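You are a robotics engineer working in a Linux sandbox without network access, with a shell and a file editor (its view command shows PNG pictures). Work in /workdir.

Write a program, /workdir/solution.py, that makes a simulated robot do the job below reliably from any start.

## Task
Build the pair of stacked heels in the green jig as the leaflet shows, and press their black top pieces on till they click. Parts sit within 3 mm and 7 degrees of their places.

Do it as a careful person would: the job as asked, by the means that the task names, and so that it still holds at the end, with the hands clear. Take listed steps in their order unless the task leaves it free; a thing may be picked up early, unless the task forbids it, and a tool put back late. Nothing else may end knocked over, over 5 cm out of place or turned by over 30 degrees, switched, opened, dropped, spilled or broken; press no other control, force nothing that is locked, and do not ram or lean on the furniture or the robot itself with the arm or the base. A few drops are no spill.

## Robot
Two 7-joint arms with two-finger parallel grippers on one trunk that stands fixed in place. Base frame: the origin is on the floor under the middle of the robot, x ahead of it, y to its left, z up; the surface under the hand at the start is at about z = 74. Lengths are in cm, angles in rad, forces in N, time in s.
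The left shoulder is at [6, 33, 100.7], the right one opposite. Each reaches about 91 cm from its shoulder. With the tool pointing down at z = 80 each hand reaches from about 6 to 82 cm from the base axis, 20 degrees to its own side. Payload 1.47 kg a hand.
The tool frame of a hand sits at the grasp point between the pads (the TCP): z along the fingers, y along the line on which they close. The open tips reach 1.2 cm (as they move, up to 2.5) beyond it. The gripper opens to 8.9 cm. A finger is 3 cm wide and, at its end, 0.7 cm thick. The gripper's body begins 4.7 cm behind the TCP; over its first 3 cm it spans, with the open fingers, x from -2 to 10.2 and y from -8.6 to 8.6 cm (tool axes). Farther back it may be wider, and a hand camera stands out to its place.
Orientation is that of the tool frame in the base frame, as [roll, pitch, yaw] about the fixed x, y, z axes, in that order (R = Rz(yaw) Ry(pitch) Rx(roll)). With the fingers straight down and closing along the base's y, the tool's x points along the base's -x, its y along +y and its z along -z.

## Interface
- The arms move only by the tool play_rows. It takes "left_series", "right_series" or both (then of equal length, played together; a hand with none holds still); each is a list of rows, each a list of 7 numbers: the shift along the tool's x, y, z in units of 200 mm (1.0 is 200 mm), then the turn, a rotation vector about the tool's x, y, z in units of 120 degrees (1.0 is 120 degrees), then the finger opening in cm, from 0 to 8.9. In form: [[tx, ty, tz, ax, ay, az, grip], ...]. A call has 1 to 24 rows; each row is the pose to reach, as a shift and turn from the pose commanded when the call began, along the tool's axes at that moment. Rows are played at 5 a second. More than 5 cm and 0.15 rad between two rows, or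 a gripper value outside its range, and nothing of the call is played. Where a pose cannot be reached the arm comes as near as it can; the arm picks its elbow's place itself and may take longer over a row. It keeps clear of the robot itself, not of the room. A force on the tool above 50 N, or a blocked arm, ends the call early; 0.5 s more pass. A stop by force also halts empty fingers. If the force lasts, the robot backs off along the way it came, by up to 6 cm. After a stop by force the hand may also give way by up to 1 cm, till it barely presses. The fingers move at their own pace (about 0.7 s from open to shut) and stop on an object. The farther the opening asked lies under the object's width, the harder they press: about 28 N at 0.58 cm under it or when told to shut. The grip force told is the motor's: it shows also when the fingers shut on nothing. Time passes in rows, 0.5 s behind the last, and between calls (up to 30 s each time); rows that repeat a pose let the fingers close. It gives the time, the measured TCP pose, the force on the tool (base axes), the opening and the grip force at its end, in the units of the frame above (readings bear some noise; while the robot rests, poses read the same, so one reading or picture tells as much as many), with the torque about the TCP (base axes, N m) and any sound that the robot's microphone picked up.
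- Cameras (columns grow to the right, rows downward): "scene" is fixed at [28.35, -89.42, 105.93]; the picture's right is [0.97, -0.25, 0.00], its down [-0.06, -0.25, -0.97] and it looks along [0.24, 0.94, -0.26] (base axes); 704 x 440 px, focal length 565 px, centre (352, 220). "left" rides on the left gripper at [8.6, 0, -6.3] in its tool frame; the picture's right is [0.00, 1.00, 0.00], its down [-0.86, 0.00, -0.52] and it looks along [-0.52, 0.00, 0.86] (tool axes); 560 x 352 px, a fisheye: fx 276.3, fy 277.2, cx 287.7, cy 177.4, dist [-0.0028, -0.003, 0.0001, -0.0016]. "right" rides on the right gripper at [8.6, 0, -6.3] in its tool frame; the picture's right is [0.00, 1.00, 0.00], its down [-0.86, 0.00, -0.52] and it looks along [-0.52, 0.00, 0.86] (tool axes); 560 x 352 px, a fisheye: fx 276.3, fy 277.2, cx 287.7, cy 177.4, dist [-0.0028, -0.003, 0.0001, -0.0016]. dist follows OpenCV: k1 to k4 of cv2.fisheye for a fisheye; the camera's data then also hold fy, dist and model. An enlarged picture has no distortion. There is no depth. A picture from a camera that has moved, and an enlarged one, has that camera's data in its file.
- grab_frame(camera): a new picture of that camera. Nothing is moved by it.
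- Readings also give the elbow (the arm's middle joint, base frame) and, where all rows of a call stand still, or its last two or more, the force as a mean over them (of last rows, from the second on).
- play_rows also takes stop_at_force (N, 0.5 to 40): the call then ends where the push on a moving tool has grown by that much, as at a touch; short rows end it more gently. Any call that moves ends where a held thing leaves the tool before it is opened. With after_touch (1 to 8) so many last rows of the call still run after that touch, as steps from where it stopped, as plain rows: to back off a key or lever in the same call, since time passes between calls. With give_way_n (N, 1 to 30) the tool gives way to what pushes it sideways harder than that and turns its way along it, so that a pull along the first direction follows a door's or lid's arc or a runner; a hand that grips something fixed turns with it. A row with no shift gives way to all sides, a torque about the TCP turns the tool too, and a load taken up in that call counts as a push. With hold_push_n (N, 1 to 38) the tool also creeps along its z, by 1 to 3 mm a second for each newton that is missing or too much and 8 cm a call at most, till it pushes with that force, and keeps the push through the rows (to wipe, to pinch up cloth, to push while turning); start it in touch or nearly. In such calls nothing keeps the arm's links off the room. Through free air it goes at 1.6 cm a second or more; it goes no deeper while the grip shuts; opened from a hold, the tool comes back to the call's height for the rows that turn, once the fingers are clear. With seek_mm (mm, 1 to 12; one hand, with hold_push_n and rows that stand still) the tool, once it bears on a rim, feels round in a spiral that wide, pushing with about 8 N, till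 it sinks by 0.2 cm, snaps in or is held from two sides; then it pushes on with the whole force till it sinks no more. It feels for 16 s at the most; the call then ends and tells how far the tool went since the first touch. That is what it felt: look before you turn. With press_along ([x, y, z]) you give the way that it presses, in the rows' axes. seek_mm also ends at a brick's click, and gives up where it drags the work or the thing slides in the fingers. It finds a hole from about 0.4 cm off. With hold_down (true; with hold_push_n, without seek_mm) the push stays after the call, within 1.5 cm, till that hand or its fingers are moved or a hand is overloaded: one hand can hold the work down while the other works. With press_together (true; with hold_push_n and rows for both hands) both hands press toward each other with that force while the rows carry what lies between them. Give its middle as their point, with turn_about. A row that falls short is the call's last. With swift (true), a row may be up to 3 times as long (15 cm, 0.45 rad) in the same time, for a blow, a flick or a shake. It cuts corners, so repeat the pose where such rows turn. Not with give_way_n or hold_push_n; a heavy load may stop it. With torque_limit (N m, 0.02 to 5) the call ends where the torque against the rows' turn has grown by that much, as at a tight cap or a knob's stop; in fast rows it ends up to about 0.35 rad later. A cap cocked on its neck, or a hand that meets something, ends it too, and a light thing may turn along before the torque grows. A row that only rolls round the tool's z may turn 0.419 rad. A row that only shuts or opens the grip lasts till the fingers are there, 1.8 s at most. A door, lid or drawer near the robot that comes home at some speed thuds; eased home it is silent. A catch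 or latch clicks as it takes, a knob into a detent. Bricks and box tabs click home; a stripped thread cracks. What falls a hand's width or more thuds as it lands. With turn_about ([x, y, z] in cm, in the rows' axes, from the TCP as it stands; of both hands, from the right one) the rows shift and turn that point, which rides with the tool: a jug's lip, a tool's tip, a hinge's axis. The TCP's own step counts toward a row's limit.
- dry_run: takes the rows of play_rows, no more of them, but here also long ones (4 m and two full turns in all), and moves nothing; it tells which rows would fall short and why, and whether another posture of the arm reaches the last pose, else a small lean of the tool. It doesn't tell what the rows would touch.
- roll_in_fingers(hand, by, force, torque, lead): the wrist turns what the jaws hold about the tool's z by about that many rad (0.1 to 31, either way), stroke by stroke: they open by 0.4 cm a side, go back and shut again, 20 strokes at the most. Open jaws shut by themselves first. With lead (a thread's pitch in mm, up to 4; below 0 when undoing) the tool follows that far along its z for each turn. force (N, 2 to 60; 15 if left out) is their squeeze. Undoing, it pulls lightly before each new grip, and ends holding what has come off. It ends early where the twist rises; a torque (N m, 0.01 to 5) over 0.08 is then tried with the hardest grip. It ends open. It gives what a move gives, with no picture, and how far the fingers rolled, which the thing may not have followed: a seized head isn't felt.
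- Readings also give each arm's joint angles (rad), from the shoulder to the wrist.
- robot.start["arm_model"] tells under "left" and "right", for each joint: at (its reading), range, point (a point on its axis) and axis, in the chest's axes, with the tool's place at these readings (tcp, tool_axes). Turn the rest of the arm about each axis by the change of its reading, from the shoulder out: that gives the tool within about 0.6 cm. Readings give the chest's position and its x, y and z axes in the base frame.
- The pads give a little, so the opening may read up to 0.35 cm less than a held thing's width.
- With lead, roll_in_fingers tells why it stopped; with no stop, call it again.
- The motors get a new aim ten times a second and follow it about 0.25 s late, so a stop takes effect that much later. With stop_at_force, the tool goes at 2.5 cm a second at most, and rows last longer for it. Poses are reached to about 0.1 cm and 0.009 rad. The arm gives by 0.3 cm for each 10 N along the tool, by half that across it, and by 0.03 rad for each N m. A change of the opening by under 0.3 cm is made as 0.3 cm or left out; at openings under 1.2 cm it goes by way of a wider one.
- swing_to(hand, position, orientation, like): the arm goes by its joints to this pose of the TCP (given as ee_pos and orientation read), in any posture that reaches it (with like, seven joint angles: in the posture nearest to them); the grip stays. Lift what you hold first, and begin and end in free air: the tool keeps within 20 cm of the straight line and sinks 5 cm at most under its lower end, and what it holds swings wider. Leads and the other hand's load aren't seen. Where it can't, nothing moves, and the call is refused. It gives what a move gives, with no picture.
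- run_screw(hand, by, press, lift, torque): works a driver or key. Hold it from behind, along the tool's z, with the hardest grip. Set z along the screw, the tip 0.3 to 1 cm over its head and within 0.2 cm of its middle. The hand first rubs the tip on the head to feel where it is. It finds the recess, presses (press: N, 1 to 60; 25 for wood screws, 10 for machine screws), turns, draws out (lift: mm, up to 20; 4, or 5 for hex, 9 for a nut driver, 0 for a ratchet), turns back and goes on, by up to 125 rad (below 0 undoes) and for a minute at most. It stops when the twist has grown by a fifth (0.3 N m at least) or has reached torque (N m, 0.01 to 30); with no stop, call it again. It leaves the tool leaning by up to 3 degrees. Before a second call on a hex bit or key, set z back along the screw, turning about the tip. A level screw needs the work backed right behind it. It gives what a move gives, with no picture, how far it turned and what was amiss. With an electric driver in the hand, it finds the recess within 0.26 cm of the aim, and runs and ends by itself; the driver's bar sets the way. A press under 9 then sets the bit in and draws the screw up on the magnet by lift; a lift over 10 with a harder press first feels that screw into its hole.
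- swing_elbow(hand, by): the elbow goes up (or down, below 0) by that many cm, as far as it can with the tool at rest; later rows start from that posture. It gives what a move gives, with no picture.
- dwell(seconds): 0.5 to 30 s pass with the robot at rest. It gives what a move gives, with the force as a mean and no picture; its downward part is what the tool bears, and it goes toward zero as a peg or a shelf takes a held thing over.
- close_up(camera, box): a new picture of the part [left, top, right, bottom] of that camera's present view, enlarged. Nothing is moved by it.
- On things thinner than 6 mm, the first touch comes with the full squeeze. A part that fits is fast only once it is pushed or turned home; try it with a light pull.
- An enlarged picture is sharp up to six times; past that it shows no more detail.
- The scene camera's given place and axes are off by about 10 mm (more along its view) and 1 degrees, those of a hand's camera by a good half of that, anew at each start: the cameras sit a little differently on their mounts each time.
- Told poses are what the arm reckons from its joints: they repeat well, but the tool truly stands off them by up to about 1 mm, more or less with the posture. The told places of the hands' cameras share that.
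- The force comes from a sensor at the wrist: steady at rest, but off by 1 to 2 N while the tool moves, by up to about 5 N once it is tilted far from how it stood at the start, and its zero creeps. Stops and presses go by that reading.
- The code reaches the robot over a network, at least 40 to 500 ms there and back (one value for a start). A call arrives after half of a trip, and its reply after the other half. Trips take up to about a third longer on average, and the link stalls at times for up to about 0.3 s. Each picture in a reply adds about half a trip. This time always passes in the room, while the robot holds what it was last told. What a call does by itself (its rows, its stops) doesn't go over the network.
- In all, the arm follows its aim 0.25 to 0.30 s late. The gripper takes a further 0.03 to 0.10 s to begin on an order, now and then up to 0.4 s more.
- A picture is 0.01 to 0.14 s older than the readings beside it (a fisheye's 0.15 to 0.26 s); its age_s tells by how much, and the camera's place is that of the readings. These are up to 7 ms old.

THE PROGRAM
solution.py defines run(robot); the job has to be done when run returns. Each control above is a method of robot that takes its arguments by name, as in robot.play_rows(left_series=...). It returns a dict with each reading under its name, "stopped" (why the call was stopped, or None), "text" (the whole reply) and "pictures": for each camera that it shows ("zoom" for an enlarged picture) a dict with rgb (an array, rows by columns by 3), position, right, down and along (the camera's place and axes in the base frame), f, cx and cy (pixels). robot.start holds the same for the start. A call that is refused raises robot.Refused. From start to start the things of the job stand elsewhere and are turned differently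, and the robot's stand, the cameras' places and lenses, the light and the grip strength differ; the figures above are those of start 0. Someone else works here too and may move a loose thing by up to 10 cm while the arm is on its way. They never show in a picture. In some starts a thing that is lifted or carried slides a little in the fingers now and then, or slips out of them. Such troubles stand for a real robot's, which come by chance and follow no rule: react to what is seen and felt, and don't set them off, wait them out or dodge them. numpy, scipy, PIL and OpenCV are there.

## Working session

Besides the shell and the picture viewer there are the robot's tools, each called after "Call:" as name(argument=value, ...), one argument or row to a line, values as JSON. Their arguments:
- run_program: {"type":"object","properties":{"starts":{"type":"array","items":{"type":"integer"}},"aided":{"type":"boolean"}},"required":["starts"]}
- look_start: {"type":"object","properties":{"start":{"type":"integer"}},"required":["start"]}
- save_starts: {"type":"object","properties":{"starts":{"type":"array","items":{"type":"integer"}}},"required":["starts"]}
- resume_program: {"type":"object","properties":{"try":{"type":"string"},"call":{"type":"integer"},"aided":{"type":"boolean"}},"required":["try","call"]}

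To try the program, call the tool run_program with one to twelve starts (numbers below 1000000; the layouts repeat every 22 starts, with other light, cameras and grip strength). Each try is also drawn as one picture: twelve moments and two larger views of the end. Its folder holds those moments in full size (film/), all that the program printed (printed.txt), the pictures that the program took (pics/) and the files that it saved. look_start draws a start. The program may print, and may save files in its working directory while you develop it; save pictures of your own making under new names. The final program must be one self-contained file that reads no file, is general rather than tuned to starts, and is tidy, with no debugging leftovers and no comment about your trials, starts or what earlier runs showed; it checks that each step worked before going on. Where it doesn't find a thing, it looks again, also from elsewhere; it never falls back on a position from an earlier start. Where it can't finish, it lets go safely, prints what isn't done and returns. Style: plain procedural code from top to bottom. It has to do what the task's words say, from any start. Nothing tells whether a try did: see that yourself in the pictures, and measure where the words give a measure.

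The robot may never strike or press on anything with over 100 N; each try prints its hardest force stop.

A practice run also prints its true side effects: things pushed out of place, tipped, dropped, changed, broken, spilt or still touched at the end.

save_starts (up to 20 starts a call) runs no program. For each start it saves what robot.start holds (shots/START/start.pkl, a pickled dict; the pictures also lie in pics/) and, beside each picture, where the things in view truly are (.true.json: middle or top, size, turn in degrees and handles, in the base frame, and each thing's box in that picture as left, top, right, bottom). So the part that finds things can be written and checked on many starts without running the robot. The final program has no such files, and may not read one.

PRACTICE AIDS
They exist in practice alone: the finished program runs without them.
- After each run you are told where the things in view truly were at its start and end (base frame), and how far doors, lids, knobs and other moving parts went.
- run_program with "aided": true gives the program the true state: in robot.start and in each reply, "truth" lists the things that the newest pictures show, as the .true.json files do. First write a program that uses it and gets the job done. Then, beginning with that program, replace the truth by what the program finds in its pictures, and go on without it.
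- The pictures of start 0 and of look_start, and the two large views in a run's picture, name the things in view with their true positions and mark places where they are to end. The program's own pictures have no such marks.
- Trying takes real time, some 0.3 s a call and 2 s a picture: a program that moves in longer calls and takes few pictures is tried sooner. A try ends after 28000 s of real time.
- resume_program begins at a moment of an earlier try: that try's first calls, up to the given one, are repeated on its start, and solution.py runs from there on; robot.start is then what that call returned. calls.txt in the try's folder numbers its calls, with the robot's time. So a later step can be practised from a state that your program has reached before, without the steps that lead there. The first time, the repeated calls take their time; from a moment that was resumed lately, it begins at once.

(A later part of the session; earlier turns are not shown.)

```bash
cd /workdir; cat dev/p6_handle.py
```

```text
# ---------------------------------------------------------------- taking and laying down
def find_again(hand, kind, T):
    """Measure a loose thing from just above it, and list it anew. Gives its pose and the picture."""
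    holders = [thing['T'] for thing in world['things']
               if kind == 'dowel' and any(np.linalg.norm((dowel - T)[:3, 3]) < 0.5 for dowel in thing['dowels'])]
    listed, known = ('holder', holders[0]) if holders else (kind, T)
    wide = wide_view(hand)
    found = find_things(wide)
    guess, spread = known, (0.3, 0.3, 0.2, 0.03, 0.03, 0.1)
    if listed == 'dowel':
        spread = (0.1, 0.4, 0.4, 0.1, 0.02, 0.01) if has_fallen(kind, T) else (0.3, 0.3, 0.1, 0.02, 0.02, 0.01)
    elif settled(listed, known) is not known:
        near = [thing['T'] for thing in found if thing['kind'] == listed and apart(thing['T'], known) < 3]
        guess, spread = min(near or [known], key=lambda one: apart(one, known)), LYING
    view = close_view(hand, np.vstack([corners(listed, guess, 0.5), corners(kind, T, 0.5)]))
    seen, support = fit([view], listed, guess, spread, 0.4)
    thing = thing_at(view, listed, settled(listed, seen), support)
    forget(listed, known)
    there = support > 0.5
    if there:
        world['things'].append(thing)
    remember(wide, found)
    if holders:
        poses = [flat(*dowel[:3, 3], yaw_of(T)) for dowel in thing['dowels']]
    else:
        poses = [thing['T']]
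    for now in poses if there else ():
        if apart(now, T) < 1 and np.linalg.norm(turn_of(inverse(T) @ now)) < 0.3:
            return now, view
    raise Trouble('a %s is not where it was' % NAME[kind])


def take(move):
    """Pinch a loose thing and make it the hand's load; but one for the jig that lies wrong side up is turned over."""
    hand, kind = move['hand'], move['kind']
    take_turn(hand)
    world['grip'][hand], world['last spot'] = move['width'] + move['spare'], middle_of(kind, move['start'])
    travel(hand, vantage(hand, move['start'] @ move['grasp'], corners(kind, move['start']), (0, 4, -4)))
    T, view = find_again(hand, kind, move['start'])
    if move['place'] is not None and upturned(view, kind, T):
        return turn_over(kind, T)
    if strain(hand, kind, [T], move, obstacles())[0] >= UNFIT:
        raise Trouble('something now lies in the way to a %s' % NAME[kind])
    tool = T @ move['grasp']
    through(hand, [(lifted(hand, tool), 1.5), (raised(tool, 1.2), 0.5), (tool, 0.2)], stop_at_force=5)
    if short_of(hand, tool) < 0.3:
        set_grip(hand, move['width'] - 0.8)
    if abs(gap_now(hand) - move['width']) > 0.45:
        world['failed'].append(tool)
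        let_go(move)
        raise Trouble('the fingers did not get hold of a %s' % NAME[kind])
    forget(kind, T)
    world['load'], world['click'] = move, False


def turn_over(kind, T):
    """Turn a layer right side up, after moving it to a free spot if it lies too cramped for that."""
    moves = turning_moves(kind, T)
    if not moves:
        nearer = move_nearer(kind, T, lambda goal: turning_moves(kind, goal))
        if nearer is None:
            raise Trouble('a %s lies wrong side up and cannot be turned over' % NAME[kind])
        moves = [nearer] + turning_moves(kind, nearer['goal'])
    for move in moves:
        take(move)
        lay_down(move, move['goal'])


def lay_down(move, T):
    """Set the load down on the bench at a free spot. One that was on edge has to be looked for anew."""
    hand, tool = move['hand'], T @ move['grasp']
    travel(hand, lifted(hand, tool))
    through(hand, [(raised(tool, 1.5), 0.5), (raised(tool, -0.5), 0.15)], stop_at_force=4)
    let_go(move)
    if not on_edge(move['kind'], move['start']):
        enlist(move['kind'], T, 0.6)


def set_aside(move):
    """Get rid of the load on a free spot; failing that, right where the hand is."""
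    spot = next(free_spots(move), None)
    if spot is not None:
        return lay_down(move, spot)
    lower(move['hand'], BENCH, 4, 0.3)
    let_go(move)


def lower(hand, level, force, pace):
    """Sink straight down to a height unless something pushes back. Gives how far above it the tool stays."""
    aim = world['aim'][hand]
    through(hand, [(raised(aim, level - aim[2, 3]), pace)], stop_at_force=force)
    return tool_now(hand)[2, 3] - level


# ---------------------------------------------------------------- measuring the load and its place
def load_in(view, move):
    """The grasp as a picture shows it, and its support. The load may have slid and turned between the pads."""
    kind, tool, held, axes = move['kind'], view['tool'], inverse(move['grasp']), np.abs(move['grasp'][:3, :3])
    T, support = fit([view], kind, tool @ held, np.r_[axes @ (0.2, 0.1, 0.06), axes @ (0.01, 0.015, 0.02)])
    if support < 0.7:
        pivot = pose((0, 0, tip_length(move['width']) - 0.6))
        guesses = [tool @ pose((x, 0, z)) @ pivot @ pose(turn=(0, turn, 0)) @ inverse(pivot) @ held for x, z, turn
                   in product(np.arange(-1.2, 1.3, 0.3), np.arange(-0.3, 1.3, 0.3), np.arange(-0.4, 0.41, 0.08))]
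        slid = search([view], kind, guesses, np.r_[axes @ (0.5, 0.1, 0.5), axes @ (0.03, 0.1, 0.05)], 0.3, keep=8)
        if slid[1] > max(0.5, support + (0.08 if kind == 'dowel' else 0.04)):
            T, support = slid
    return inverse(T) @ tool, support


def measure_load(view, move):
    """Bring the grasp up to date. A load that shows badly is held up before the green of the jig."""
    hand, kind = move['hand'], move['kind']
    grasp, support = load_in(view, move)
    shift = world['jig'][:3, 3] - along_sight(view, middle_of(kind, view['tool'] @ inverse(grasp)), world['jig'][2, 3])
    if support < (0.72 if kind == 'dowel' else 0.6) and np.linalg.norm(shift) < 20:
        travel(hand, drawn_in(hand, lifted(hand, pose(shift) @ view['tool'])))
        again = load_in(close_view(hand, corners(kind, tool_now(hand) @ inverse(move['grasp']), 1.5)), move)
        grasp, support = best_of([(grasp, support), again])
    if support > 0.5:
        move['grasp'] = grasp


def measure_place(view, move):
    """The poses at which the load enters its place and at which it is to end.

    A lift or top piece enters over the tips of the loose dowels, but has to end square over the seat."""
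    kind, hand, k = move['kind'], move['hand'], move['place']
    goal, heel = places(kind, hand)[k], k // 2 if kind == 'dowel' else k
    pins = {j: places('dowel', hand)[j] for j in (2 * heel, 2 * heel + 1) if ('dowel', j) in world['built']}
    load = [block_of(kind, view['tool'] @ inverse(move['grasp']))]
    if kind == 'seat':
        below, guess = 'pocket', raised(goal, POCKET_DEPTH - HEIGHT['seat'])
    else:
        below = 'seat' if kind == 'dowel' else LAYERS[LAYERS.index(kind) - 1]
        guess = places(below, hand)[heel]
    found, support = fit_close_by(view, below, guess, (0.3, 0.3, 0.04, 0.003, 0.003, 0.04),
                                  load + [block_of('dowel', T, 0.1) for T in pins.values()])
    if support < 0.5:
        found = guess
    if kind == 'dowel':
        return [flat(*apply(found, (*HOLES[k % 2], 0))[:2], goal[2, 3], yaw_of(move['goal']))] * 2
    mouth = end = flat(*found[:2, 3], goal[2, 3], yaw_of(found))
    if below in ('pocket', 'seat'):
        goal = end
    tips = [fit([view], 'tip', flat(*apply(found, (*hole, 0))[:2], pin[2, 3], 0), (0.08, 0.08, 0.04, 0.01, 0.01, 0.01),
                0.2, load + [block_of(below, found, 0)]) for hole, pin in zip(HOLES, pins.values())]
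    if tips and min(support for _, support in tips) > 0.55:
        first, second = (T[:2, 3] for T, _ in tips)
        turn = wrap(np.arctan2(*(second - first)[::-1]) - yaw_of(found))
        mouth = flat(*(first + second) / 2, goal[2, 3], yaw_of(found) + turn / 2) @ pose((0, -HOLES[0][1], 0))
    off = inverse(goal) @ end
    return mouth, goal @ flat(*off[:3, 3] / 3, yaw_of(off) / 3)


def line_up(move):
    """Hold the load beside its place, where the camera sees both, and measure them."""
    hand, kind, k = move['hand'], move['kind'], move['place']
    seat = places('seat')[k // 2 if kind == 'dowel' else k]
    wanted = np.vstack([outline_of('seat', seat), corners(kind, move['goal'])])
    travel(hand, vantage(hand, move['goal'] @ move['grasp'], wanted, (5, 7, 3, 0, -3)))
    view = close_view(hand, np.vstack([corners(kind, tool_now(hand) @ inverse(move['grasp']), 1.0),
                                       corners('seat', seat, 0.3), wanted]))
    measure_load(view, move)
    return measure_place(view, move)


# ---------------------------------------------------------------- placing
NUDGES = [(0, 0), (0, 0), (0.16, 0), (-0.16, 0), (0, 0.13), (0, -0.13), (0.34, 0), (-0.34, 0)]


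def entry(kind):
    """How far above its place a part first meets what it goes into."""
    if kind in ('seat', 'dowel'):
        return POCKET_DEPTH if kind == 'seat' else DOWEL_SUNK
    return places('dowel')[0][2, 3] - places(kind)[0][2, 3] + HEIGHT[kind]


def feel_in(move, mouth, end):
    """Lower the load into its place, stopping at a touch. Tells whether it went in."""
    hand, kind = move['hand'], move['kind']
    mouth, end = raised(mouth @ move['grasp'], entry(kind)), end @ move['grasp']
    through(hand, [(lifted(hand, mouth), 0.5), (raised(mouth, 0.45), 0.5)], stop_at_force=5)
    if short_of(hand, raised(mouth, 0.45)) > 0.3:
        return False
    for force in (3.5,) if kind in ('seat', 'top') else (3.5, 6):
        if lower(hand, mouth[2, 3] - 0.45, force, 0.1) < (0.32 if kind == 'top' else 0.2):
            break
    else:
        return False
    if kind not in ('seat', 'dowel'):
        through(hand, [(raised(end, tool_now(hand)[2, 3] + 0.05 - end[2, 3]), 0.1)])
    beyond = 0.5 if kind == 'dowel' else 0.15
    for force in (4, 7, 9):
        left = lower(hand, end[2, 3] - beyond, force, 0.2) - beyond
        if left < (0.35 if kind == 'top' else 0.2):
            break
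    return kind != 'dowel' or left < 0.5


def sits(hand, kind, k):
    """Whether the camera sees a part in its place."""
    goal = places(kind, hand)[k]
    if kind == 'dowel':
        spread, blocks = (0.1, 0.1, 0.1, 0.02, 0.02, 0.01), [block_of('seat', places('seat', hand)[k // 2], 0)]
    else:
        spread = (0.15, 0.15, 0.05, 0.005, 0.005, 0.04)
        blocks = [block_of('dowel', T) for T in places('dowel', hand) if kind not in ('seat', 'top')]
    T, support = fit_close_by(close_view(hand, corners(kind, goal, 1.0)), kind, goal, spread, blocks)
    off = inverse(goal) @ T
    return support > 0.61 and np.linalg.norm(off[:3, 3]) < 0.4 and np.linalg.norm(turn_of(off)) < 0.09


def put(move):
    """Bring the load into its place in the jig, let go of it and look whether it sits."""
    hand, kind, k = move['hand'], move['kind'], move['place']
    for nudge in NUDGES:
        mouth, end = line_up(move)
        shift = pose(flat(0, 0, 0, azimuth_of(end @ move['grasp']))[:3, :2] @ nudge)
        if feel_in(move, shift @ mouth, shift @ end):
            break
        rise(hand)
        take_turn(hand)
    else:
        world['failed'].append(move['goal'] @ move['grasp'])
        raise Trouble('a %s does not go into its place' % NAME[kind])
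    let_go(move)
    if kind != 'top' and not sits(hand, kind, k):
        raise Trouble('a %s does not sit in its place' % NAME[kind])
    world['built'].append((kind, k))


def press(k):
    """Press a top piece on with the shut fingertips, harder and harder till it clicks."""
    place, things, choices = places('top')[k], obstacles(), []
    for hand, turn, lean in product(HANDS, np.arange(4) * np.pi / 2, (0, 12, 24)):
        grasp = tool_pose((0, HOLES[0][1], 0), turn, np.radians(lean), (-1.5 * (lean > 0), 0, tip_length(0)))
        cost = strain(hand, 'top', [place], dict(grasp=grasp, width=0, spare=0), things)[0] + lean + abs(np.sin(turn))
        choices.append((cost + stretch(hand, place @ grasp)[0] / 4 + (hand != world['busy']) / 2, hand, grasp))
    cost, hand, grasp = min(choices, key=lambda choice: choice[0])
    if cost >= UNFIT:
        raise Trouble('no hand reaches a top piece to press it')
    tool = places('top', hand)[k] @ grasp
    push = dict(give_way_n=2, press_along=[float(v) for v in -tool[2, :3]])
    take_turn(hand)
    world['grip'][hand] = 0.0
    travel(hand, lifted(hand, tool))
    through(hand, [(raised(tool, 1.2), 0.5), (raised(tool, -0.5), 0.1)], stop_at_force=5)
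    for force in (12, 22, 30, 37, 41, 44, 46, 46, 46):
        if world['click'] or not -0.4 < tool_now(hand)[2, 3] - tool[2, 3] < (0.8 if force == 12 else 0.45):
            break
        if force <= MOST_HELD or push_now(hand) < 30:
            play(hand, [world['aim'][hand]] * 14, hold_push_n=min(force, MOST_HELD), **push)
        else:
            through(hand, [(raised(world['aim'][hand], (push_now(hand) - force) / STIFFNESS), 0.05)])
    for force in (34, 28, 22, 17, 12, 8, 5, 2):
        if force < push_now(hand):
            play(hand, [world['aim'][hand]] * 10, hold_push_n=force, **push)
    rise(hand)
    if not world['click']:
        world['built'].remove(('top', k))
        enlist('top', raised(place, 0.1), 0.6)
        raise Trouble('a top piece did not click')
    world['pressed'].append(k)
```

```bash
cd /workdir; cat dev/p1_base.py dev/p2_see.py
```

```text
"""Build a pair of stacked heels in the green jig, in the leaflet's order.

The hand cameras find the parts and are calibrated on the jig. Each part is taken, measured in
the fingers together with the place it goes to, lowered under a force guard and checked.
Lengths are in cm and angles in rad; poses are 4 x 4 matrices in the robot's base frame.
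"""
from itertools import islice, product

import cv2
import numpy as np
from scipy.ndimage import gaussian_filter1d, map_coordinates
from scipy.optimize import least_squares, linear_sum_assignment
from scipy.spatial.transform import Rotation

# ---------------------------------------------------------------- the kit and the robot
# A layer's frame lies on its top face, at the centre of its round back, with y toward that back.
# A dowel's frame lies on its top end, the holder's and the jig's at the middle of the top face.
RADIUS = {'seat': 2.9, 'brown': 2.75, 'tan': 2.6, 'red': 2.45, 'top': 2.3}
HEIGHT = {'seat': 1.5, 'brown': 1.0, 'tan': 1.0, 'red': 1.0, 'top': 1.0,
          'dowel': 4.6, 'holder': 2.0, 'jig': 1.5}
LAYERS = list(RADIUS)
STEPS = ['seat', 'dowel', 'brown', 'tan', 'red', 'top']      # the leaflet's order
COUNT = {kind: 4 if kind == 'dowel' else 2 for kind in STEPS}
NAME = {'seat': 'seat', 'dowel': 'dowel', 'brown': 'brown lift', 'tan': 'tan lift', 'red': 'red lift',
        'top': 'top piece'}
BREAST = 2.8                       # from the centre of the round back to the flat face
HOLES = ((-1.1, -0.4), (1.1, -0.4))
DOWEL_RADIUS, DOWEL_TIP, DOWEL_TAPER = 0.4, 0.275, 0.13
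DOWEL_SUNK = 1.1                   # depth of the seat's holes
HOLDER_HALF, HOLDER_HOLES, HOLDER_SUNK = (5.0, 2.25), (-2.5, 2.5), 1.4
JIG_HALF, POCKETS, POCKET_DEPTH, POCKET_PLAY = (12.5, 5.4), (-6.0, 6.0), 0.5, 0.1
LEAFLET_LEAN, LEAFLET_HALF = np.radians(30), 23.0

# Colours as log ratios to the bench beside them: brightness, red over green, green over blue.
COLOUR = {'seat': (0.70, -0.14, -0.18), 'brown': (-0.57, 0.18, 0.0), 'tan': (0.12, 0.17, 0.29),
          'red': (-0.48, 0.63, -0.14), 'top': (-0.98, -0.14, -0.20), 'holder': (0.29, 0.07, 0.14),
          'jig': (-0.2, -0.85, -0.05), 'bench': (0.0, 0.0, 0.0), 'shade': (-0.4, -0.02, -0.03)}

HANDS = ('left', 'right')
SIDE = {'left': 1, 'right': -1}
CAMERA_AT, CAMERA_TILT = np.array([8.6, 0, -6.3]), np.radians(31.1)
WRIST_BACK, WRIST_ASIDE, ARM_REACH = 24.7, 7.6, 64.4
MAX_TWIST = np.radians(165)
OPEN = 8.9
MOST_HELD = 37                     # the hardest push, in N, that the arm is asked to hold by itself
STIFFNESS = 30                     # N for each cm that the arm gives along the tool
BENCH = 74.0
CARRY = 7.5                        # height above the bench that clears the holders and the heels
UP = np.array([0.0, 0.0, 1.0])

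world = {}                         # the robot, its last reading and all that was found so far


class Trouble(Exception):
    """A step did not work out."""


# ---------------------------------------------------------------- geometry
def pose(shift=(0, 0, 0), turn=(0, 0, 0)):
    T = np.eye(4)
    T[:3, :3], T[:3, 3] = Rotation.from_rotvec(np.array(turn, float)).as_matrix(), shift
    return T


def flat(x, y, z, yaw):
    return pose((x, y, z), (0, 0, yaw))


def inverse(T):
    return np.linalg.inv(T)


def apply(T, points):
    return np.asarray(points, float) @ T[:3, :3].T + T[:3, 3]


def raised(T, by):
    return pose((0, 0, by)) @ T


def turn_of(T):
    return Rotation.from_matrix(T[:3, :3]).as_rotvec()


def yaw_of(T):
    return np.arctan2(T[1, 0], T[0, 0])


def tilt_of(T):
    return np.arccos(np.clip(T[2, 2], -1, 1))


def wrap(angle):
    return (angle + np.pi) % (2 * np.pi) - np.pi


def heading(angle):
    return np.array([np.cos(angle), np.sin(angle), 0.0])


def apart(A, B):
    """The distance between two poses as seen from above."""
    return np.linalg.norm(A[:2, 3] - B[:2, 3])


def best_of(fits):
    """Of pairs of a pose and its support, the one with the most support."""
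    return max(fits, key=lambda found: found[1], default=(None, 0.0))


def tool_pose(point, azimuth, lean=0.0, at=(0, 0, 0)):
    """The tool with its camera toward azimuth, its fingers leaning that way, and `at` on point."""
    return (pose(point, (0, 0, azimuth)) @ pose(turn=(np.pi, 0, 0)) @ pose(turn=(0, lean, 0))
            @ pose(-np.array(at, float)))


def azimuth_of(T):
    return np.arctan2(T[0, 1], -T[1, 1])


def d_outline(radius, margin=0.0):
    """Points and outward normals round a layer, at a margin outside it."""
    half = 0.925 * radius
    t = np.linspace(0.12, 0.9, 7)
    a = np.linspace(0.06, np.pi - 0.06, 22)
    side = np.c_[half + (radius - half) * t, BREAST * (t - 1)]
    out = np.tile(np.array([BREAST, half - radius]) / np.hypot(BREAST, half - radius), (7, 1))
    arc = np.c_[np.cos(a), np.sin(a)]
    front = np.c_[np.linspace(-0.9, 0.9, 14) * half, np.full(14, -BREAST)]
    normals = np.vstack([out, arc, out * [-1, 1], np.tile([0, -1], (14, 1))])
    return np.vstack([side, radius * arc, side * [-1, 1], front]) + margin * normals, normals


def box_outline(half, corner, spacing):
    points, normals = [], []
    for axis, sign in product((0, 1), (-1, 1)):
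        span = half[1 - axis] - corner
        for along in np.linspace(-span, span, int(2 * span / spacing) + 1):
            points.append(np.roll([sign * half[axis], along], axis))
            normals.append(np.roll([sign, 0], axis))
    return np.array(points, float), np.array(normals, float)


def ring(centre, radius, count=12):
    a = (np.arange(count) + 0.5) * 2 * np.pi / count
    normals = np.c_[np.cos(a), np.sin(a)]
    return centre + radius * normals, normals


def footprint(kind):
    """Points and outward normals round a thing's top face."""
    if kind in RADIUS:
        return d_outline(RADIUS[kind])
    if kind == 'dowel':
        return ring((0, 0), DOWEL_RADIUS)
    return box_outline(JIG_HALF if kind == 'jig' else HOLDER_HALF, 0.6, 0.7 if kind == 'jig' else 0.4)


FOOTPRINT = {kind: footprint(kind) for kind in HEIGHT}


def outline_of(kind, T):
    rim = FOOTPRINT[kind][0]
    return apply(T, np.c_[rim, np.zeros(len(rim))])


def beside(kind, T, points):
    """About how far points lie outside a thing's outline; below zero they are within it."""
    rim, normals = FOOTPRINT[kind]
    return (apply(inverse(T), points)[:, :2] @ normals.T - (rim * normals).sum(1)).max(1)


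def outside(kind, T, points):
    """About how far points lie outside a thing and the room just under it."""
    height = apply(inverse(T), points)[:, 2]
    return np.max([beside(kind, T, points), height, -height - HEIGHT[kind] - 1.5], axis=0)


def middle_of(kind, T):
    return T[..., :3, 3] - T[..., :3, 2] * HEIGHT[kind] / 2


def lying(middle, yaw, slope=0.0):
    """A fallen dowel: its top end points toward yaw and up by slope, and its x axis points up."""
    return flat(*middle, yaw) @ pose(turn=(0, np.pi / 2 - slope, 0)) @ flat(0, 0, HEIGHT['dowel'] / 2, np.pi)


def has_fallen(kind, T):
    return kind == 'dowel' and tilt_of(T) > 0.4


def on_edge(kind, T):
    return kind in LAYERS and tilt_of(T) > 0.6


def corners(kind, T, margin=0.0):
    """The corners of the box round a thing."""
    rim = FOOTPRINT[kind][0]
    low, high = np.r_[rim.min(0), -HEIGHT[kind]] - margin, np.r_[rim.max(0), 0] + margin
    return apply(T, list(product(*zip(low, high))))


def tip_length(gap):
    """How far the fingertips reach past the tool's point at an opening."""
    return np.interp(gap, (0, 1.5, 3, 4.5, 5.5, 6.5, 7.5, 8.9), (2.45, 2.51, 2.48, 2.33, 2.18, 1.94, 1.7, 1.2))


# ---------------------------------------------------------------- pictures
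def make_view(picture, hand):
    """A picture together with the told pose of its camera, the tool's pose and what the fingers hide."""
    told = np.eye(4)
    told[:3] = np.column_stack([picture[key] for key in ('right', 'down', 'along', 'position')])
    return dict(picture, hand=hand, told=told, image=picture['rgb'].astype(np.float32), tool=tool_now(hand),
                blocks=finger_blocks(tool_now(hand), gap_now(hand)))


def eye_of(view):
    """The calibrated pose of the camera that took a view."""
    return view['told'] @ world['mount'][view['hand']]


def finger_blocks(tool, gap):
    """Boxes that hide what lies behind them: frame, low corner, high corner."""
    tip, blocks = tip_length(gap), []
    for half, thick, top, bottom in ((1.6, 0.9, 4.2, -0.1), (1.6, 1.5, 4.2, 0.7), (1.6, 4.5, 12, 3.4)):
        for side in (-1, 1):
            near, far = side * (gap / 2 - 0.05), side * (gap / 2 + thick)
            blocks.append((tool, (-half, min(near, far), tip - top), (half, max(near, far), tip - bottom)))
    return blocks


def block_of(kind, T, margin=0.15):
    box = corners(kind, np.eye(4), margin)
    return T, box[0], box[-1]


def project(view, points, eye=None):
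    """The pixels at which points show."""
    c = apply(inverse(eye_of(view) if eye is None else eye), points)
    if view.get('model') == 'fisheye':
        r = np.hypot(c[..., 0], c[..., 1]) + 1e-9
        angle = np.minimum(np.arctan2(r, c[..., 2]), 1.5)
        scale = angle * np.polyval([*view['dist'][::-1], 1], angle ** 2) / r
    else:
        scale = 1 / np.maximum(c[..., 2], 1e-3)
    return c[..., :2] * scale[..., None] * (view['f'], view.get('fy', view['f'])) + (view['cx'], view['cy'])


def in_sight(view, points, blocks=()):
    """Which points lie inside the picture and behind no block."""
    uv, eye = project(view, points), eye_of(view)[:3, 3]
    seen = (uv > 4).all(-1) & (uv < np.array(view['rgb'].shape[1::-1]) - 4).all(-1)
    if view.get('model') == 'fisheye':
        seen &= np.hypot(uv[..., 0] - view['cx'], uv[..., 1] - view['cy']) < 0.95 * view['f']
    for T, low, high in [*view['blocks'], *blocks]:
        start = apply(inverse(T), eye)
        ray = apply(inverse(T), points) - start + 1e-9
        a, b = (low - start) / ray, (high - start) / ray
        seen &= np.maximum(np.minimum(a, b).max(-1), 0) > np.minimum(np.maximum(a, b).min(-1), 1)
    return seen


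def wide_view(hand):
    view = world['lens'][hand] = make_view(ask('grab_frame', camera=hand)['pictures'][hand], hand)
    return view


def view_from(hand, tool):
    """The geometry of a wide picture that the hand would take at a pose."""
    lens = world['lens'][hand]
    return dict(lens, told=tool @ inverse(lens['tool']) @ lens['told'], blocks=[])


def close_view(hand, points, margin=14):
    """An enlarged picture that holds the points."""
    lens = view_from(hand, tool_now(hand))
    uv, size = project(lens, points), lens['rgb'].shape[1::-1]
    box = np.r_[np.clip(uv.min(0) - margin, 0, np.subtract(size, 30)), np.clip(uv.max(0) + margin, 30, size)]
    return make_view(ask('close_up', camera=hand, box=[int(v) for v in box])['pictures']['zoom'], hand)


# ---------------------------------------------------------------- fitting shapes to edges
def rim_edges(points, normals, depth):
    """The top edge of a wall and, where the wall has depth, its foot. Rows: point, tangent, facing."""
    zero = np.zeros((len(points), 1))
    tangents = np.hstack([-normals[:, 1:], normals[:, :1], zero])
    top = np.hstack([points, zero, tangents, 0 * tangents])
    foot = np.hstack([points, zero - depth, tangents, normals, zero])
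    return np.vstack([top, foot]) if depth else top


def dowel_edges(eye, whole):
    """The outline of a dowel as seen from eye, in its own frame; or that of its top end alone."""
    length, distance, toward = HEIGHT['dowel'], np.hypot(eye[0], eye[1]) + 1e-9, np.arctan2(eye[1], eye[0])
    rows = []
    for side in (-1, 1):
        at = DOWEL_RADIUS * heading(toward + side * np.arccos(min(DOWEL_RADIUS / distance, 1)))
        for depth in np.arange(0.25, length - 0.2 if whole else 1.6, 0.27):
            rows.append([[at[0], at[1], -depth, 0, 0, 1, 0, 0, 0]])
    for end, out in ((0, 1), (-length, -1))[:1 + whole]:
        beyond = out * (eye[2] - end)
        steep = abs(beyond) * (DOWEL_RADIUS - DOWEL_TIP) > distance * DOWEL_TAPER
        radius, z = (DOWEL_RADIUS, end - out * DOWEL_TAPER) if steep else (DOWEL_TIP, end)
        if beyond > 0:
            rows.append(rim_edges(*ring((0, 0), DOWEL_TIP, 16), 0) + np.eye(9)[2] * end)
        if steep or beyond <= 0:
            for a in toward + np.pi * (beyond > 0) + np.linspace(-1, 1, 9):
                rows.append([[*(radius * heading(a) + z * UP), *heading(a + np.pi / 2), 0, 0, 0]])
    return np.vstack(rows)


def shape_edges(kind, eye):
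    """The edges of a shape that may show from eye, in its own frame."""
    if kind in ('dowel', 'tip'):
        return dowel_edges(eye, kind == 'dowel')
    if kind == 'holder':
        return rim_edges(*FOOTPRINT[kind], HEIGHT[kind])
    if kind == 'holes':
        return np.vstack([rim_edges(*ring(hole, 0.41), 0) for hole in HOLES])
    if kind in ('jig', 'pocket'):
        points, normals = d_outline(RADIUS['seat'], POCKET_PLAY)
        if kind == 'pocket':
            return rim_edges(points, -normals, POCKET_DEPTH)
        pockets = [rim_edges(points + (x, 0), -normals, POCKET_DEPTH) for x in POCKETS]
        return np.vstack([rim_edges(*FOOTPRINT[kind], 0), *pockets])
    lift = kind not in ('seat', 'top')
    rows = [rim_edges(*d_outline(RADIUS[kind], -0.015 * lift), HEIGHT[kind] - 0.03 * lift)]
    if kind != 'top':
        rows += [rim_edges(*ring(hole, 0.435 if lift else 0.41), 0) for hole in HOLES]
    return np.vstack(rows)


def edge_scores(view, kind, guesses, blur):
    """How well the shape's edges lie on edges of the picture, for each guess at its pose."""
    guesses, eye = np.array(guesses), eye_of(view)[:3, 3]
    rows = shape_edges(kind, apply(inverse(guesses[len(guesses) // 2]), eye))
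    points, tangents, walls = (np.einsum('gij,nj->gni', guesses[:, :3, :3], rows[:, k:k + 3]) for k in (0, 3, 6))
    points = points + guesses[:, None, :3, 3]
    uv = project(view, points)
    along = project(view, points + 0.02 * tangents) - uv
    along /= np.linalg.norm(along, axis=-1, keepdims=True) + 1e-9
    sigma = blur * view['f'] / np.linalg.norm(points.mean((0, 1)) - eye)
    soft = cv2.GaussianBlur(view['image'], (0, 0), max(1.0, sigma / 3))
    dx, dy = (cv2.Sobel(soft, cv2.CV_32F, *order) / 8 for order in ((1, 0), (0, 1)))
    xx, xy, yy = (dx * dx).sum(2), (dx * dy).sum(2), (dy * dy).sum(2)
    level = xx + yy + (4.0 / max(1.0, sigma / 3)) ** 2
    cos2, sin2 = (map_coordinates(cv2.GaussianBlur(field / level, (0, 0), sigma), uv.T[::-1] - 0.5, order=1).T
                  for field in (xx - yy, 2 * xy))
    match = cos2 * (along[..., 1] ** 2 - along[..., 0] ** 2) - sin2 * 2 * along[..., 0] * along[..., 1]
    shown = ((walls * (eye - points)).sum(-1) >= 0) & in_sight(view, points)
    return (match * shown).sum(1) / (shown.sum(1) + 20)


def edges_near(view, kind, T, span, blocks):
    """For each visible edge point of the shape, the picture's three best edges across it."""
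    eye = apply(inverse(T), eye_of(view)[:3, 3])
    rows = shape_edges(kind, eye)
< truncated lines 358-379 >
...(points=rows[:, :3], across=across, scale=scale, share=shown.mean(),
                found=(uv * across).sum(1)[:, None] + np.take_along_axis(offsets, best, 1),
                trust=strength ** 2 / (strength ** 2 + 9 + (0.25 * strength[:, :1]) ** 2))


def edge_misses(view, edges, T, width, eye=None):
    """Distances in cm from the shape's points to their likeliest edges, and weights for them."""
    at = (project(view, apply(T, edges['points']), eye) * edges['across']).sum(1)
    misses = (edges['found'] - at[:, None]) / edges['scale']
    weights = edges['trust'] * np.exp(-0.5 * (misses / width) ** 2)
    best = weights.argmax(1)[:, None]
    return np.take_along_axis(misses, best, 1)[:, 0], np.take_along_axis(weights, best, 1)[:, 0]


def fit(views, kind, guess, spread, span=0.3, blocks=()):
    """Refine a pose on the pictures' edges. spread: how far it may lie from the guess, in its own axes.

    Gives the pose and the share of the visible outline that the pictures bear out."""
    state, stiffness = np.zeros(6), np.diag(1 / np.square(spread))
    for reach in (span, span / 2, span / 3):
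        sets = [(view, edges_near(view, kind, guess @ pose(state[:3], state[3:]), reach, blocks)) for view in views]
        sets = [(view, edges) for view, edges in sets if edges]
        if not sets:
            return guess, 0.0
        finest = max(0.035, *(0.8 / edges['scale'] for _, edges in sets))
        for width in np.geomspace(max(reach / 2, finest), max(reach / 4, finest), 4):
            trials = [guess @ pose(s[:3], s[3:]) for s in state + np.vstack([np.zeros(6), 1e-4 * np.eye(6)])]
            matrix, push = stiffness, -stiffness @ state
            for view, edges in sets:
                at = np.array([(project(view, apply(T, edges['points'])) * edges['across']).sum(1) for T in trials])
                slopes = (at[1:] - at[0]) / 1e-4 / edges['scale']
                misses, weights = edge_misses(view, edges, trials[0], width)
                pull = slopes * weights / finest ** 2
                matrix, push = matrix + pull @ slopes.T, push + pull @ misses
            state = state + np.linalg.solve(matrix, push)
    T = guess @ pose(state[:3], state[3:])
    return T, np.mean([edge_misses(view, edges, T, finest)[1].mean() * min(1, edges['share'] / 0.35)
                       for view, edges in sets])


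def scatter(poses, reach, step):
    """The poses, each shifted sideways over a grid."""
    ticks = np.arange(-reach, reach + 1e-6, step)
    return [T + np.outer((dx, dy, 0, 0), (0, 0, 0, 1)) for T in poses for dx in ticks for dy in ticks]


def fit_close_by(view, kind, guess, spread, blocks):
    """The best of several short-sighted fits round a guess, for a shape that has like edges next to its own."""
    return best_of(fit([view], kind, T, spread, 0.2, blocks) for T in scatter([guess], 0.15, 0.15))


def likeliest(views, kind, guesses, step, keep):
    scores = sum(edge_scores(view, kind, guesses, step / 2) for view in views)
    return [guesses[k] for k in np.argsort(-scores)[:keep]]


def search(views, kind, guesses, spread, step, keep=3):
    """The best fit from the likeliest few of many guesses that lie about step apart."""
    return best_of(fit(views, kind, guess, spread, step) for guess in likeliest(views, kind, guesses, step, keep))


# ---------------------------------------------------------------- finding things on the bench
CELL = 0.2
LYING = (1, 1, 0.1, 0.01, 0.01, 0.3)        # spread of a thing that lies flat at a known height
TILTS = ((0, 0.1, 1200), (0.1, 0.5, 2500), (0.5, 1.0, 4000), (1.0, np.pi / 2, 6000))    # ranges, and guesses for each


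def log_colour(rgb):
    r, g, b = np.moveaxis(np.log(rgb + 3), -1, 0)
    return np.stack([(r + g + b) / 3, r - g, g - b], -1)


def colour_map(view):
    """The bench seen from above: its points, their colours relative to the bare bench, what is in sight."""
    if 'map' not in view:
        eye = eye_of(view)[:3, 3]
        extent = min(45, 1.8 * (eye[2] - BENCH))
        ticks = np.arange(-extent, extent, CELL)
        x, y = np.meshgrid(eye[0] + ticks, eye[1] + ticks, indexing='ij')
        points = np.stack([x, y, np.full_like(x, BENCH + 0.8)], -1)
        uv = (project(view, points) - 0.5).astype(np.float32)
        colour = log_colour(cv2.remap(cv2.GaussianBlur(view['image'], (0, 0), 1), uv, None, cv2.INTER_LINEAR))
        seen = in_sight(view, points) & (np.hypot(x - eye[0], y - eye[1]) < extent)
        wooden = seen & (colour[..., 1] > 0.05) & (colour[..., 2] > 0.15)
        bench = np.median(colour[wooden if wooden.sum() > 0.2 * seen.sum() else seen], axis=0)
        for slack in (1.5, 1.0):
            bare = seen & (np.abs(colour - bench) < slack * np.array([0.2, 0.06, 0.07])).all(-1)
            sums = cv2.blur(cv2.blur(np.dstack([colour, np.ones_like(x)]) * bare[..., None], (71, 71)), (71, 71))
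            bench = (sums[..., :3] + 0.01 * bench) / (sums[..., 3:] + 0.01)
        view['map'] = points, colour - bench, seen
    return view['map']


def colour_names(relative):
    """Index into COLOUR of the nearest known colour."""
    return np.argmin([(((relative - tone) / (0.14, 0.06, 0.06)) ** 2).sum(-1) for tone in COLOUR.values()], axis=0)


def regions(points, mask, thinnest, least, most):
    """The connected parts of a mask whose area in cm2 lies between least and most, as their points."""
    mask = cv2.morphologyEx(mask.astype(np.uint8), cv2.MORPH_OPEN, np.ones((thinnest, thinnest), np.uint8))
    count, labels, stats, _ = cv2.connectedComponentsWithStats(mask)
    return [points[labels == k] for k in range(1, count) if least < stats[k, 4] * CELL ** 2 < most]


def patches(view, kind, least, most):
    """The regions of the bench that have a kind's colour."""
    points, relative, seen = colour_map(view)
    if 'names' not in view:
        view['names'] = colour_names(relative)
    return regions(points, seen & (view['names'] == list(COLOUR).index(kind)), 3, least, most)


def long_axis(points):
    """Middle, direction, length and width of the box round some points."""
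    centre, size, angle = cv2.minAreaRect(points[:, :2].astype(np.float32))
    return np.array(centre), np.radians(angle + 90 * (size[1] > size[0])), max(size), min(size)


def find_jig(view):
    found = []
    for patch in patches(view, 'jig', 120, 320):
        centre, yaw, length, width = long_axis(patch)
        if 21 < length < 29 and 8.5 < width < 14:
            guesses = scatter([flat(*centre, BENCH + HEIGHT['jig'], yaw + turn) for turn in (0, np.pi)], 0.9, 0.3)
            found.append(search([view], 'jig', guesses, (1, 1, 1, 0.02, 0.02, 0.1), 0.6, keep=6))
    return best_of(found)


def find_leaflet(views):
    """The middle of the leaflet's foot, with y pointing into its stand; None if it is not in sight."""
    rims = []
    for view in views:
        for patch in patches(view, 'seat', 60, 1e5):
            if apart(pose(patch.mean(0)), world['jig']) < 50 and patch[:, 0].min() > world['jig'][0, 3]:
                rims.append(patch)
    if not rims:
        return None
    points, best = np.vstack(rims)[::5], None
    for angle in np.radians(np.arange(-50, 51, 1)):
        depth = points @ heading(angle)
        near = np.percentile(depth, 0.3)
        foot = points[depth < near + 1.0] @ heading(angle + np.pi / 2)
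        cover = len(np.unique(np.round(foot)))
        if best is None or (cover, len(foot)) > best[0]:
            middle = np.percentile(foot, (1, 99)).mean()
            best = (cover, len(foot)), near * heading(angle) + middle * heading(angle + np.pi / 2), angle
    return flat(best[1][0], best[1][1], BENCH, best[2] - np.pi / 2)


def before_leaflet(points):
    """About how far points lie outside the leaflet and its stand."""
    if world['leaflet'] is None:
        return np.full(len(points), 99.0)
    x, y, z = apply(inverse(world['leaflet']), points).T
    return np.maximum(np.abs(x) - LEAFLET_HALF, z * np.sin(LEAFLET_LEAN) - y * np.cos(LEAFLET_LEAN))


def dowels_in(view, holder):
    """The dowels that stand in a holder. An empty hole shows dark; one out of sight counts as it was last known."""
    spots = [holder @ pose((x, 0, HEIGHT['dowel'] - HOLDER_SUNK)) for x in HOLDER_HOLES]
    known = [thing for thing in world['things'] if thing['kind'] == 'holder' and apart(thing['T'], holder) < 1]
    dowels, grey = [], view['image'].mean(2)
    for x, spot, other in zip(HOLDER_HOLES, spots, spots[::-1]):
        circles = [apply(holder, np.c_[ring((x, 0), radius)[0], np.zeros(12)]) for radius in (0.2, 1.2)]
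        hole, wood = (np.median(map_coordinates(grey, project(view, circle).T[::-1] - 0.5, order=1, mode='nearest'))
                      for circle in circles)
        if in_sight(view, circles[0], [block_of('dowel', other, 0.05)]).mean() > 0.7:
            filled = hole > 0.45 * wood
        else:
            filled = all(any(apart(spot, old) < 1.5 for old in thing['dowels']) for thing in known)
        if filled:
            dowels.append(spot)
    return dowels


def upturned(view, kind, T):
    """Whether a layer lies wrong side up: a seat has its holes on top, a top piece underneath."""
    if kind not in ('seat', 'top'):
        return False
    holes = fit([view], 'holes', T, (0.04, 0.04, 0.02, 0.005, 0.005, 0.01), 0.15)[1] > 0.55
    return holes == (kind == 'top')


def thing_at(view, kind, T, support):
    """An entry for the list of loose things; nearer and clearer sightings are worth more."""
    return dict(kind=kind, T=T, support=support, worth=support / np.linalg.norm(T[:3, 3] - eye_of(view)[:3, 3]),
                dowels=dowels_in(view, T) if kind == 'holder' else [])


def find_things(view):
    """The layers and dowel holders that lie flat on the bench in a wide picture."""
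    found, eye = [], eye_of(view)[:3, 3]
    for kind in (*LAYERS, 'holder'):
        for patch in patches(view, kind, *((22, 80) if kind == 'holder' else (9, 45))):
            centre, yaw, _, _ = long_axis(patch)
            middle = np.array([[*centre, BENCH + 0.2]])
            if before_leaflet(middle)[0] < 0.5 or beside('jig', world['jig'], middle)[0] < 0:
                continue
            if kind == 'holder':
                centre = centre + (eye[:2] - centre) * 0.8 / (eye[2] - BENCH)
            yaws = yaw + np.array([-0.1, 0, 0.1]) if kind == 'holder' else np.arange(30) * np.pi / 15
            guesses = scatter([flat(*centre, BENCH + HEIGHT[kind], yaw) for yaw in yaws], 0.8, 0.4)
            T, support = search([view], kind, guesses, LYING, 0.5)
            if support > 0.4:
                found.append(thing_at(view, kind, T, support))
    return found


def stray_spots(view, kind, known):
    """The middles of patches of a kind's colour that none of the known things accounts for, the likeliest first."""
    points, relative, seen = colour_map(view)
    if kind == 'dowel':
        alike, size = ('dowel', 'holder', 'seat', 'tan'), 3.0
        mask = (relative[..., 0] > 0.18) & (np.abs(relative[..., 1]) < 0.25) & (relative[..., 2] > -0.1)
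    else:
        alike, size = (kind,), 25.0
        mask = colour_names(relative) == list(COLOUR).index(kind)
    mask &= seen & (np.linalg.norm(points[..., :2] - eye_of(view)[:2, 3], axis=-1) < 25)
    blocks = [block_of(other, T, 0.3) for other, T in known if other in alike]
    mask[mask] = in_sight(view, points[mask], blocks) & (before_leaflet(points[mask]) > 0.8)
    found = regions(points, mask, 2 if kind == 'dowel' else 3, size / 7, size * 3.5)
    found.sort(key=lambda patch: abs(np.log(len(patch) * CELL ** 2 / size)))
    return [np.r_[long_axis(patch)[0], patch[0, 2]] for patch in found]


def along_sight(view, point, level):
    """Where the line of sight to a point passes a height."""
    eye = eye_of(view)[:3, 3]
    return eye + (point - eye) * (level - eye[2]) / (point[2] - eye[2])


def poses_from(turns, shifts):
    poses = np.tile(np.eye(4), (len(shifts), 1, 1))
    poses[:, :3, :3], poses[:, :3, 3] = turns.as_matrix(), shifts
    return poses


def stray_layers(above, views, kind, spot):
    """Fits of a layer that shows at a spot from above and may lie at any height and tilt; the level ones come first."""
    draw, plain = np.random.default_rng(0).uniform, [dict(view, blocks=[]) for view in views]
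    for (least, most, count), height in product(TILTS, np.arange(0.5, 7)):
        turns = Rotation.from_euler('zxz', draw((0, least, 0), (2 * np.pi, most, 2 * np.pi), (count, 3)))
        middles = along_sight(above, spot, BENCH + height) + draw(-1, 1, (count, 3)) * (1.3, 1.3, 0.5)
        guesses = likeliest(plain, kind, poses_from(turns, middles) @ pose(HEIGHT[kind] / 2 * UP), 0.9, 30)
        shakes = poses_from(Rotation.from_rotvec(draw(-0.15, 0.15, (40, 3))), draw(-0.4, 0.4, (40, 3)))
        guesses = likeliest(plain, kind, [T @ shake for T in guesses for shake in shakes], 0.5, 2)
        yield from (fit(views, kind, T, (0.6, 0.6, 0.6, 0.2, 0.2, 0.2), 0.5) for T in guesses)


def resting_dowels(spot, known, step=0.3):
    """The poses in which a dowel may rest near a spot, on the bench or on the known things.

    They come in families: the upright ones, then the lying ones for each direction."""
    count, margin = 26, 8
    cells = np.moveaxis(np.mgrid[:2 * count + 1, :2 * count + 1], 0, -1)
    points = np.dstack([spot[:2] + step * (cells - count), np.full(cells.shape[:2], BENCH)]).reshape(-1, 3)
    tops = [T[2, 3] * (beside(kind, T, points) < 0) for kind, T in known if kind != 'dowel']
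    ground = np.max([points[:, 2], *tops], axis=0).reshape(cells.shape[:2])
    cells = cells[margin:-margin, margin:-margin].reshape(-1, 2)
    along, slopes = np.linspace(-2.1, 2.1, 15), np.linspace(-0.75, 0.75, 11)

    def spread_out(shapes, heights):
        shapes[:, :3, 3] += np.c_[spot[:2] + step * (cells - count), heights]
        return shapes

    families = [spread_out(np.tile(np.eye(4), (len(cells), 1, 1)), ground[tuple(cells.T)] + HEIGHT['dowel'])]
    for yaw in np.arange(20) * np.pi / 20:
        under = ground[tuple(np.round(cells + along[:, None, None] * heading(yaw)[:2] / step).astype(int).T)]
        heights = (under[:, None] - np.tan(slopes)[:, None] * along).max(2) + DOWEL_RADIUS / np.cos(slopes)
        shapes = np.array([lying((0, 0, 0), yaw, slope) for slope in slopes])
        families.append(spread_out(shapes[heights.argmin(1)], heights.min(1)))
    return families


def stray_dowels(views, spot, known):
    """Fits of a dowel near a spot, other than the known ones."""
    for guesses in resting_dowels(spot, known):
        for taken in (middle_of(kind, T) for kind, T in known if kind == 'dowel'):
            guesses = guesses[np.linalg.norm((middle_of('dowel', guesses) - taken)[:, :2], axis=1) > 0.7]
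        fallen = has_fallen('dowel', guesses[0])
        spread = (0.3, 0.4, 0.4, 0.15, 0.1, 0.01) if fallen else (0.4, 0.4, 0.1, 0.02, 0.02, 0.01)
        yield search(views, 'dowel', guesses, spread, 0.35, keep=2)
```

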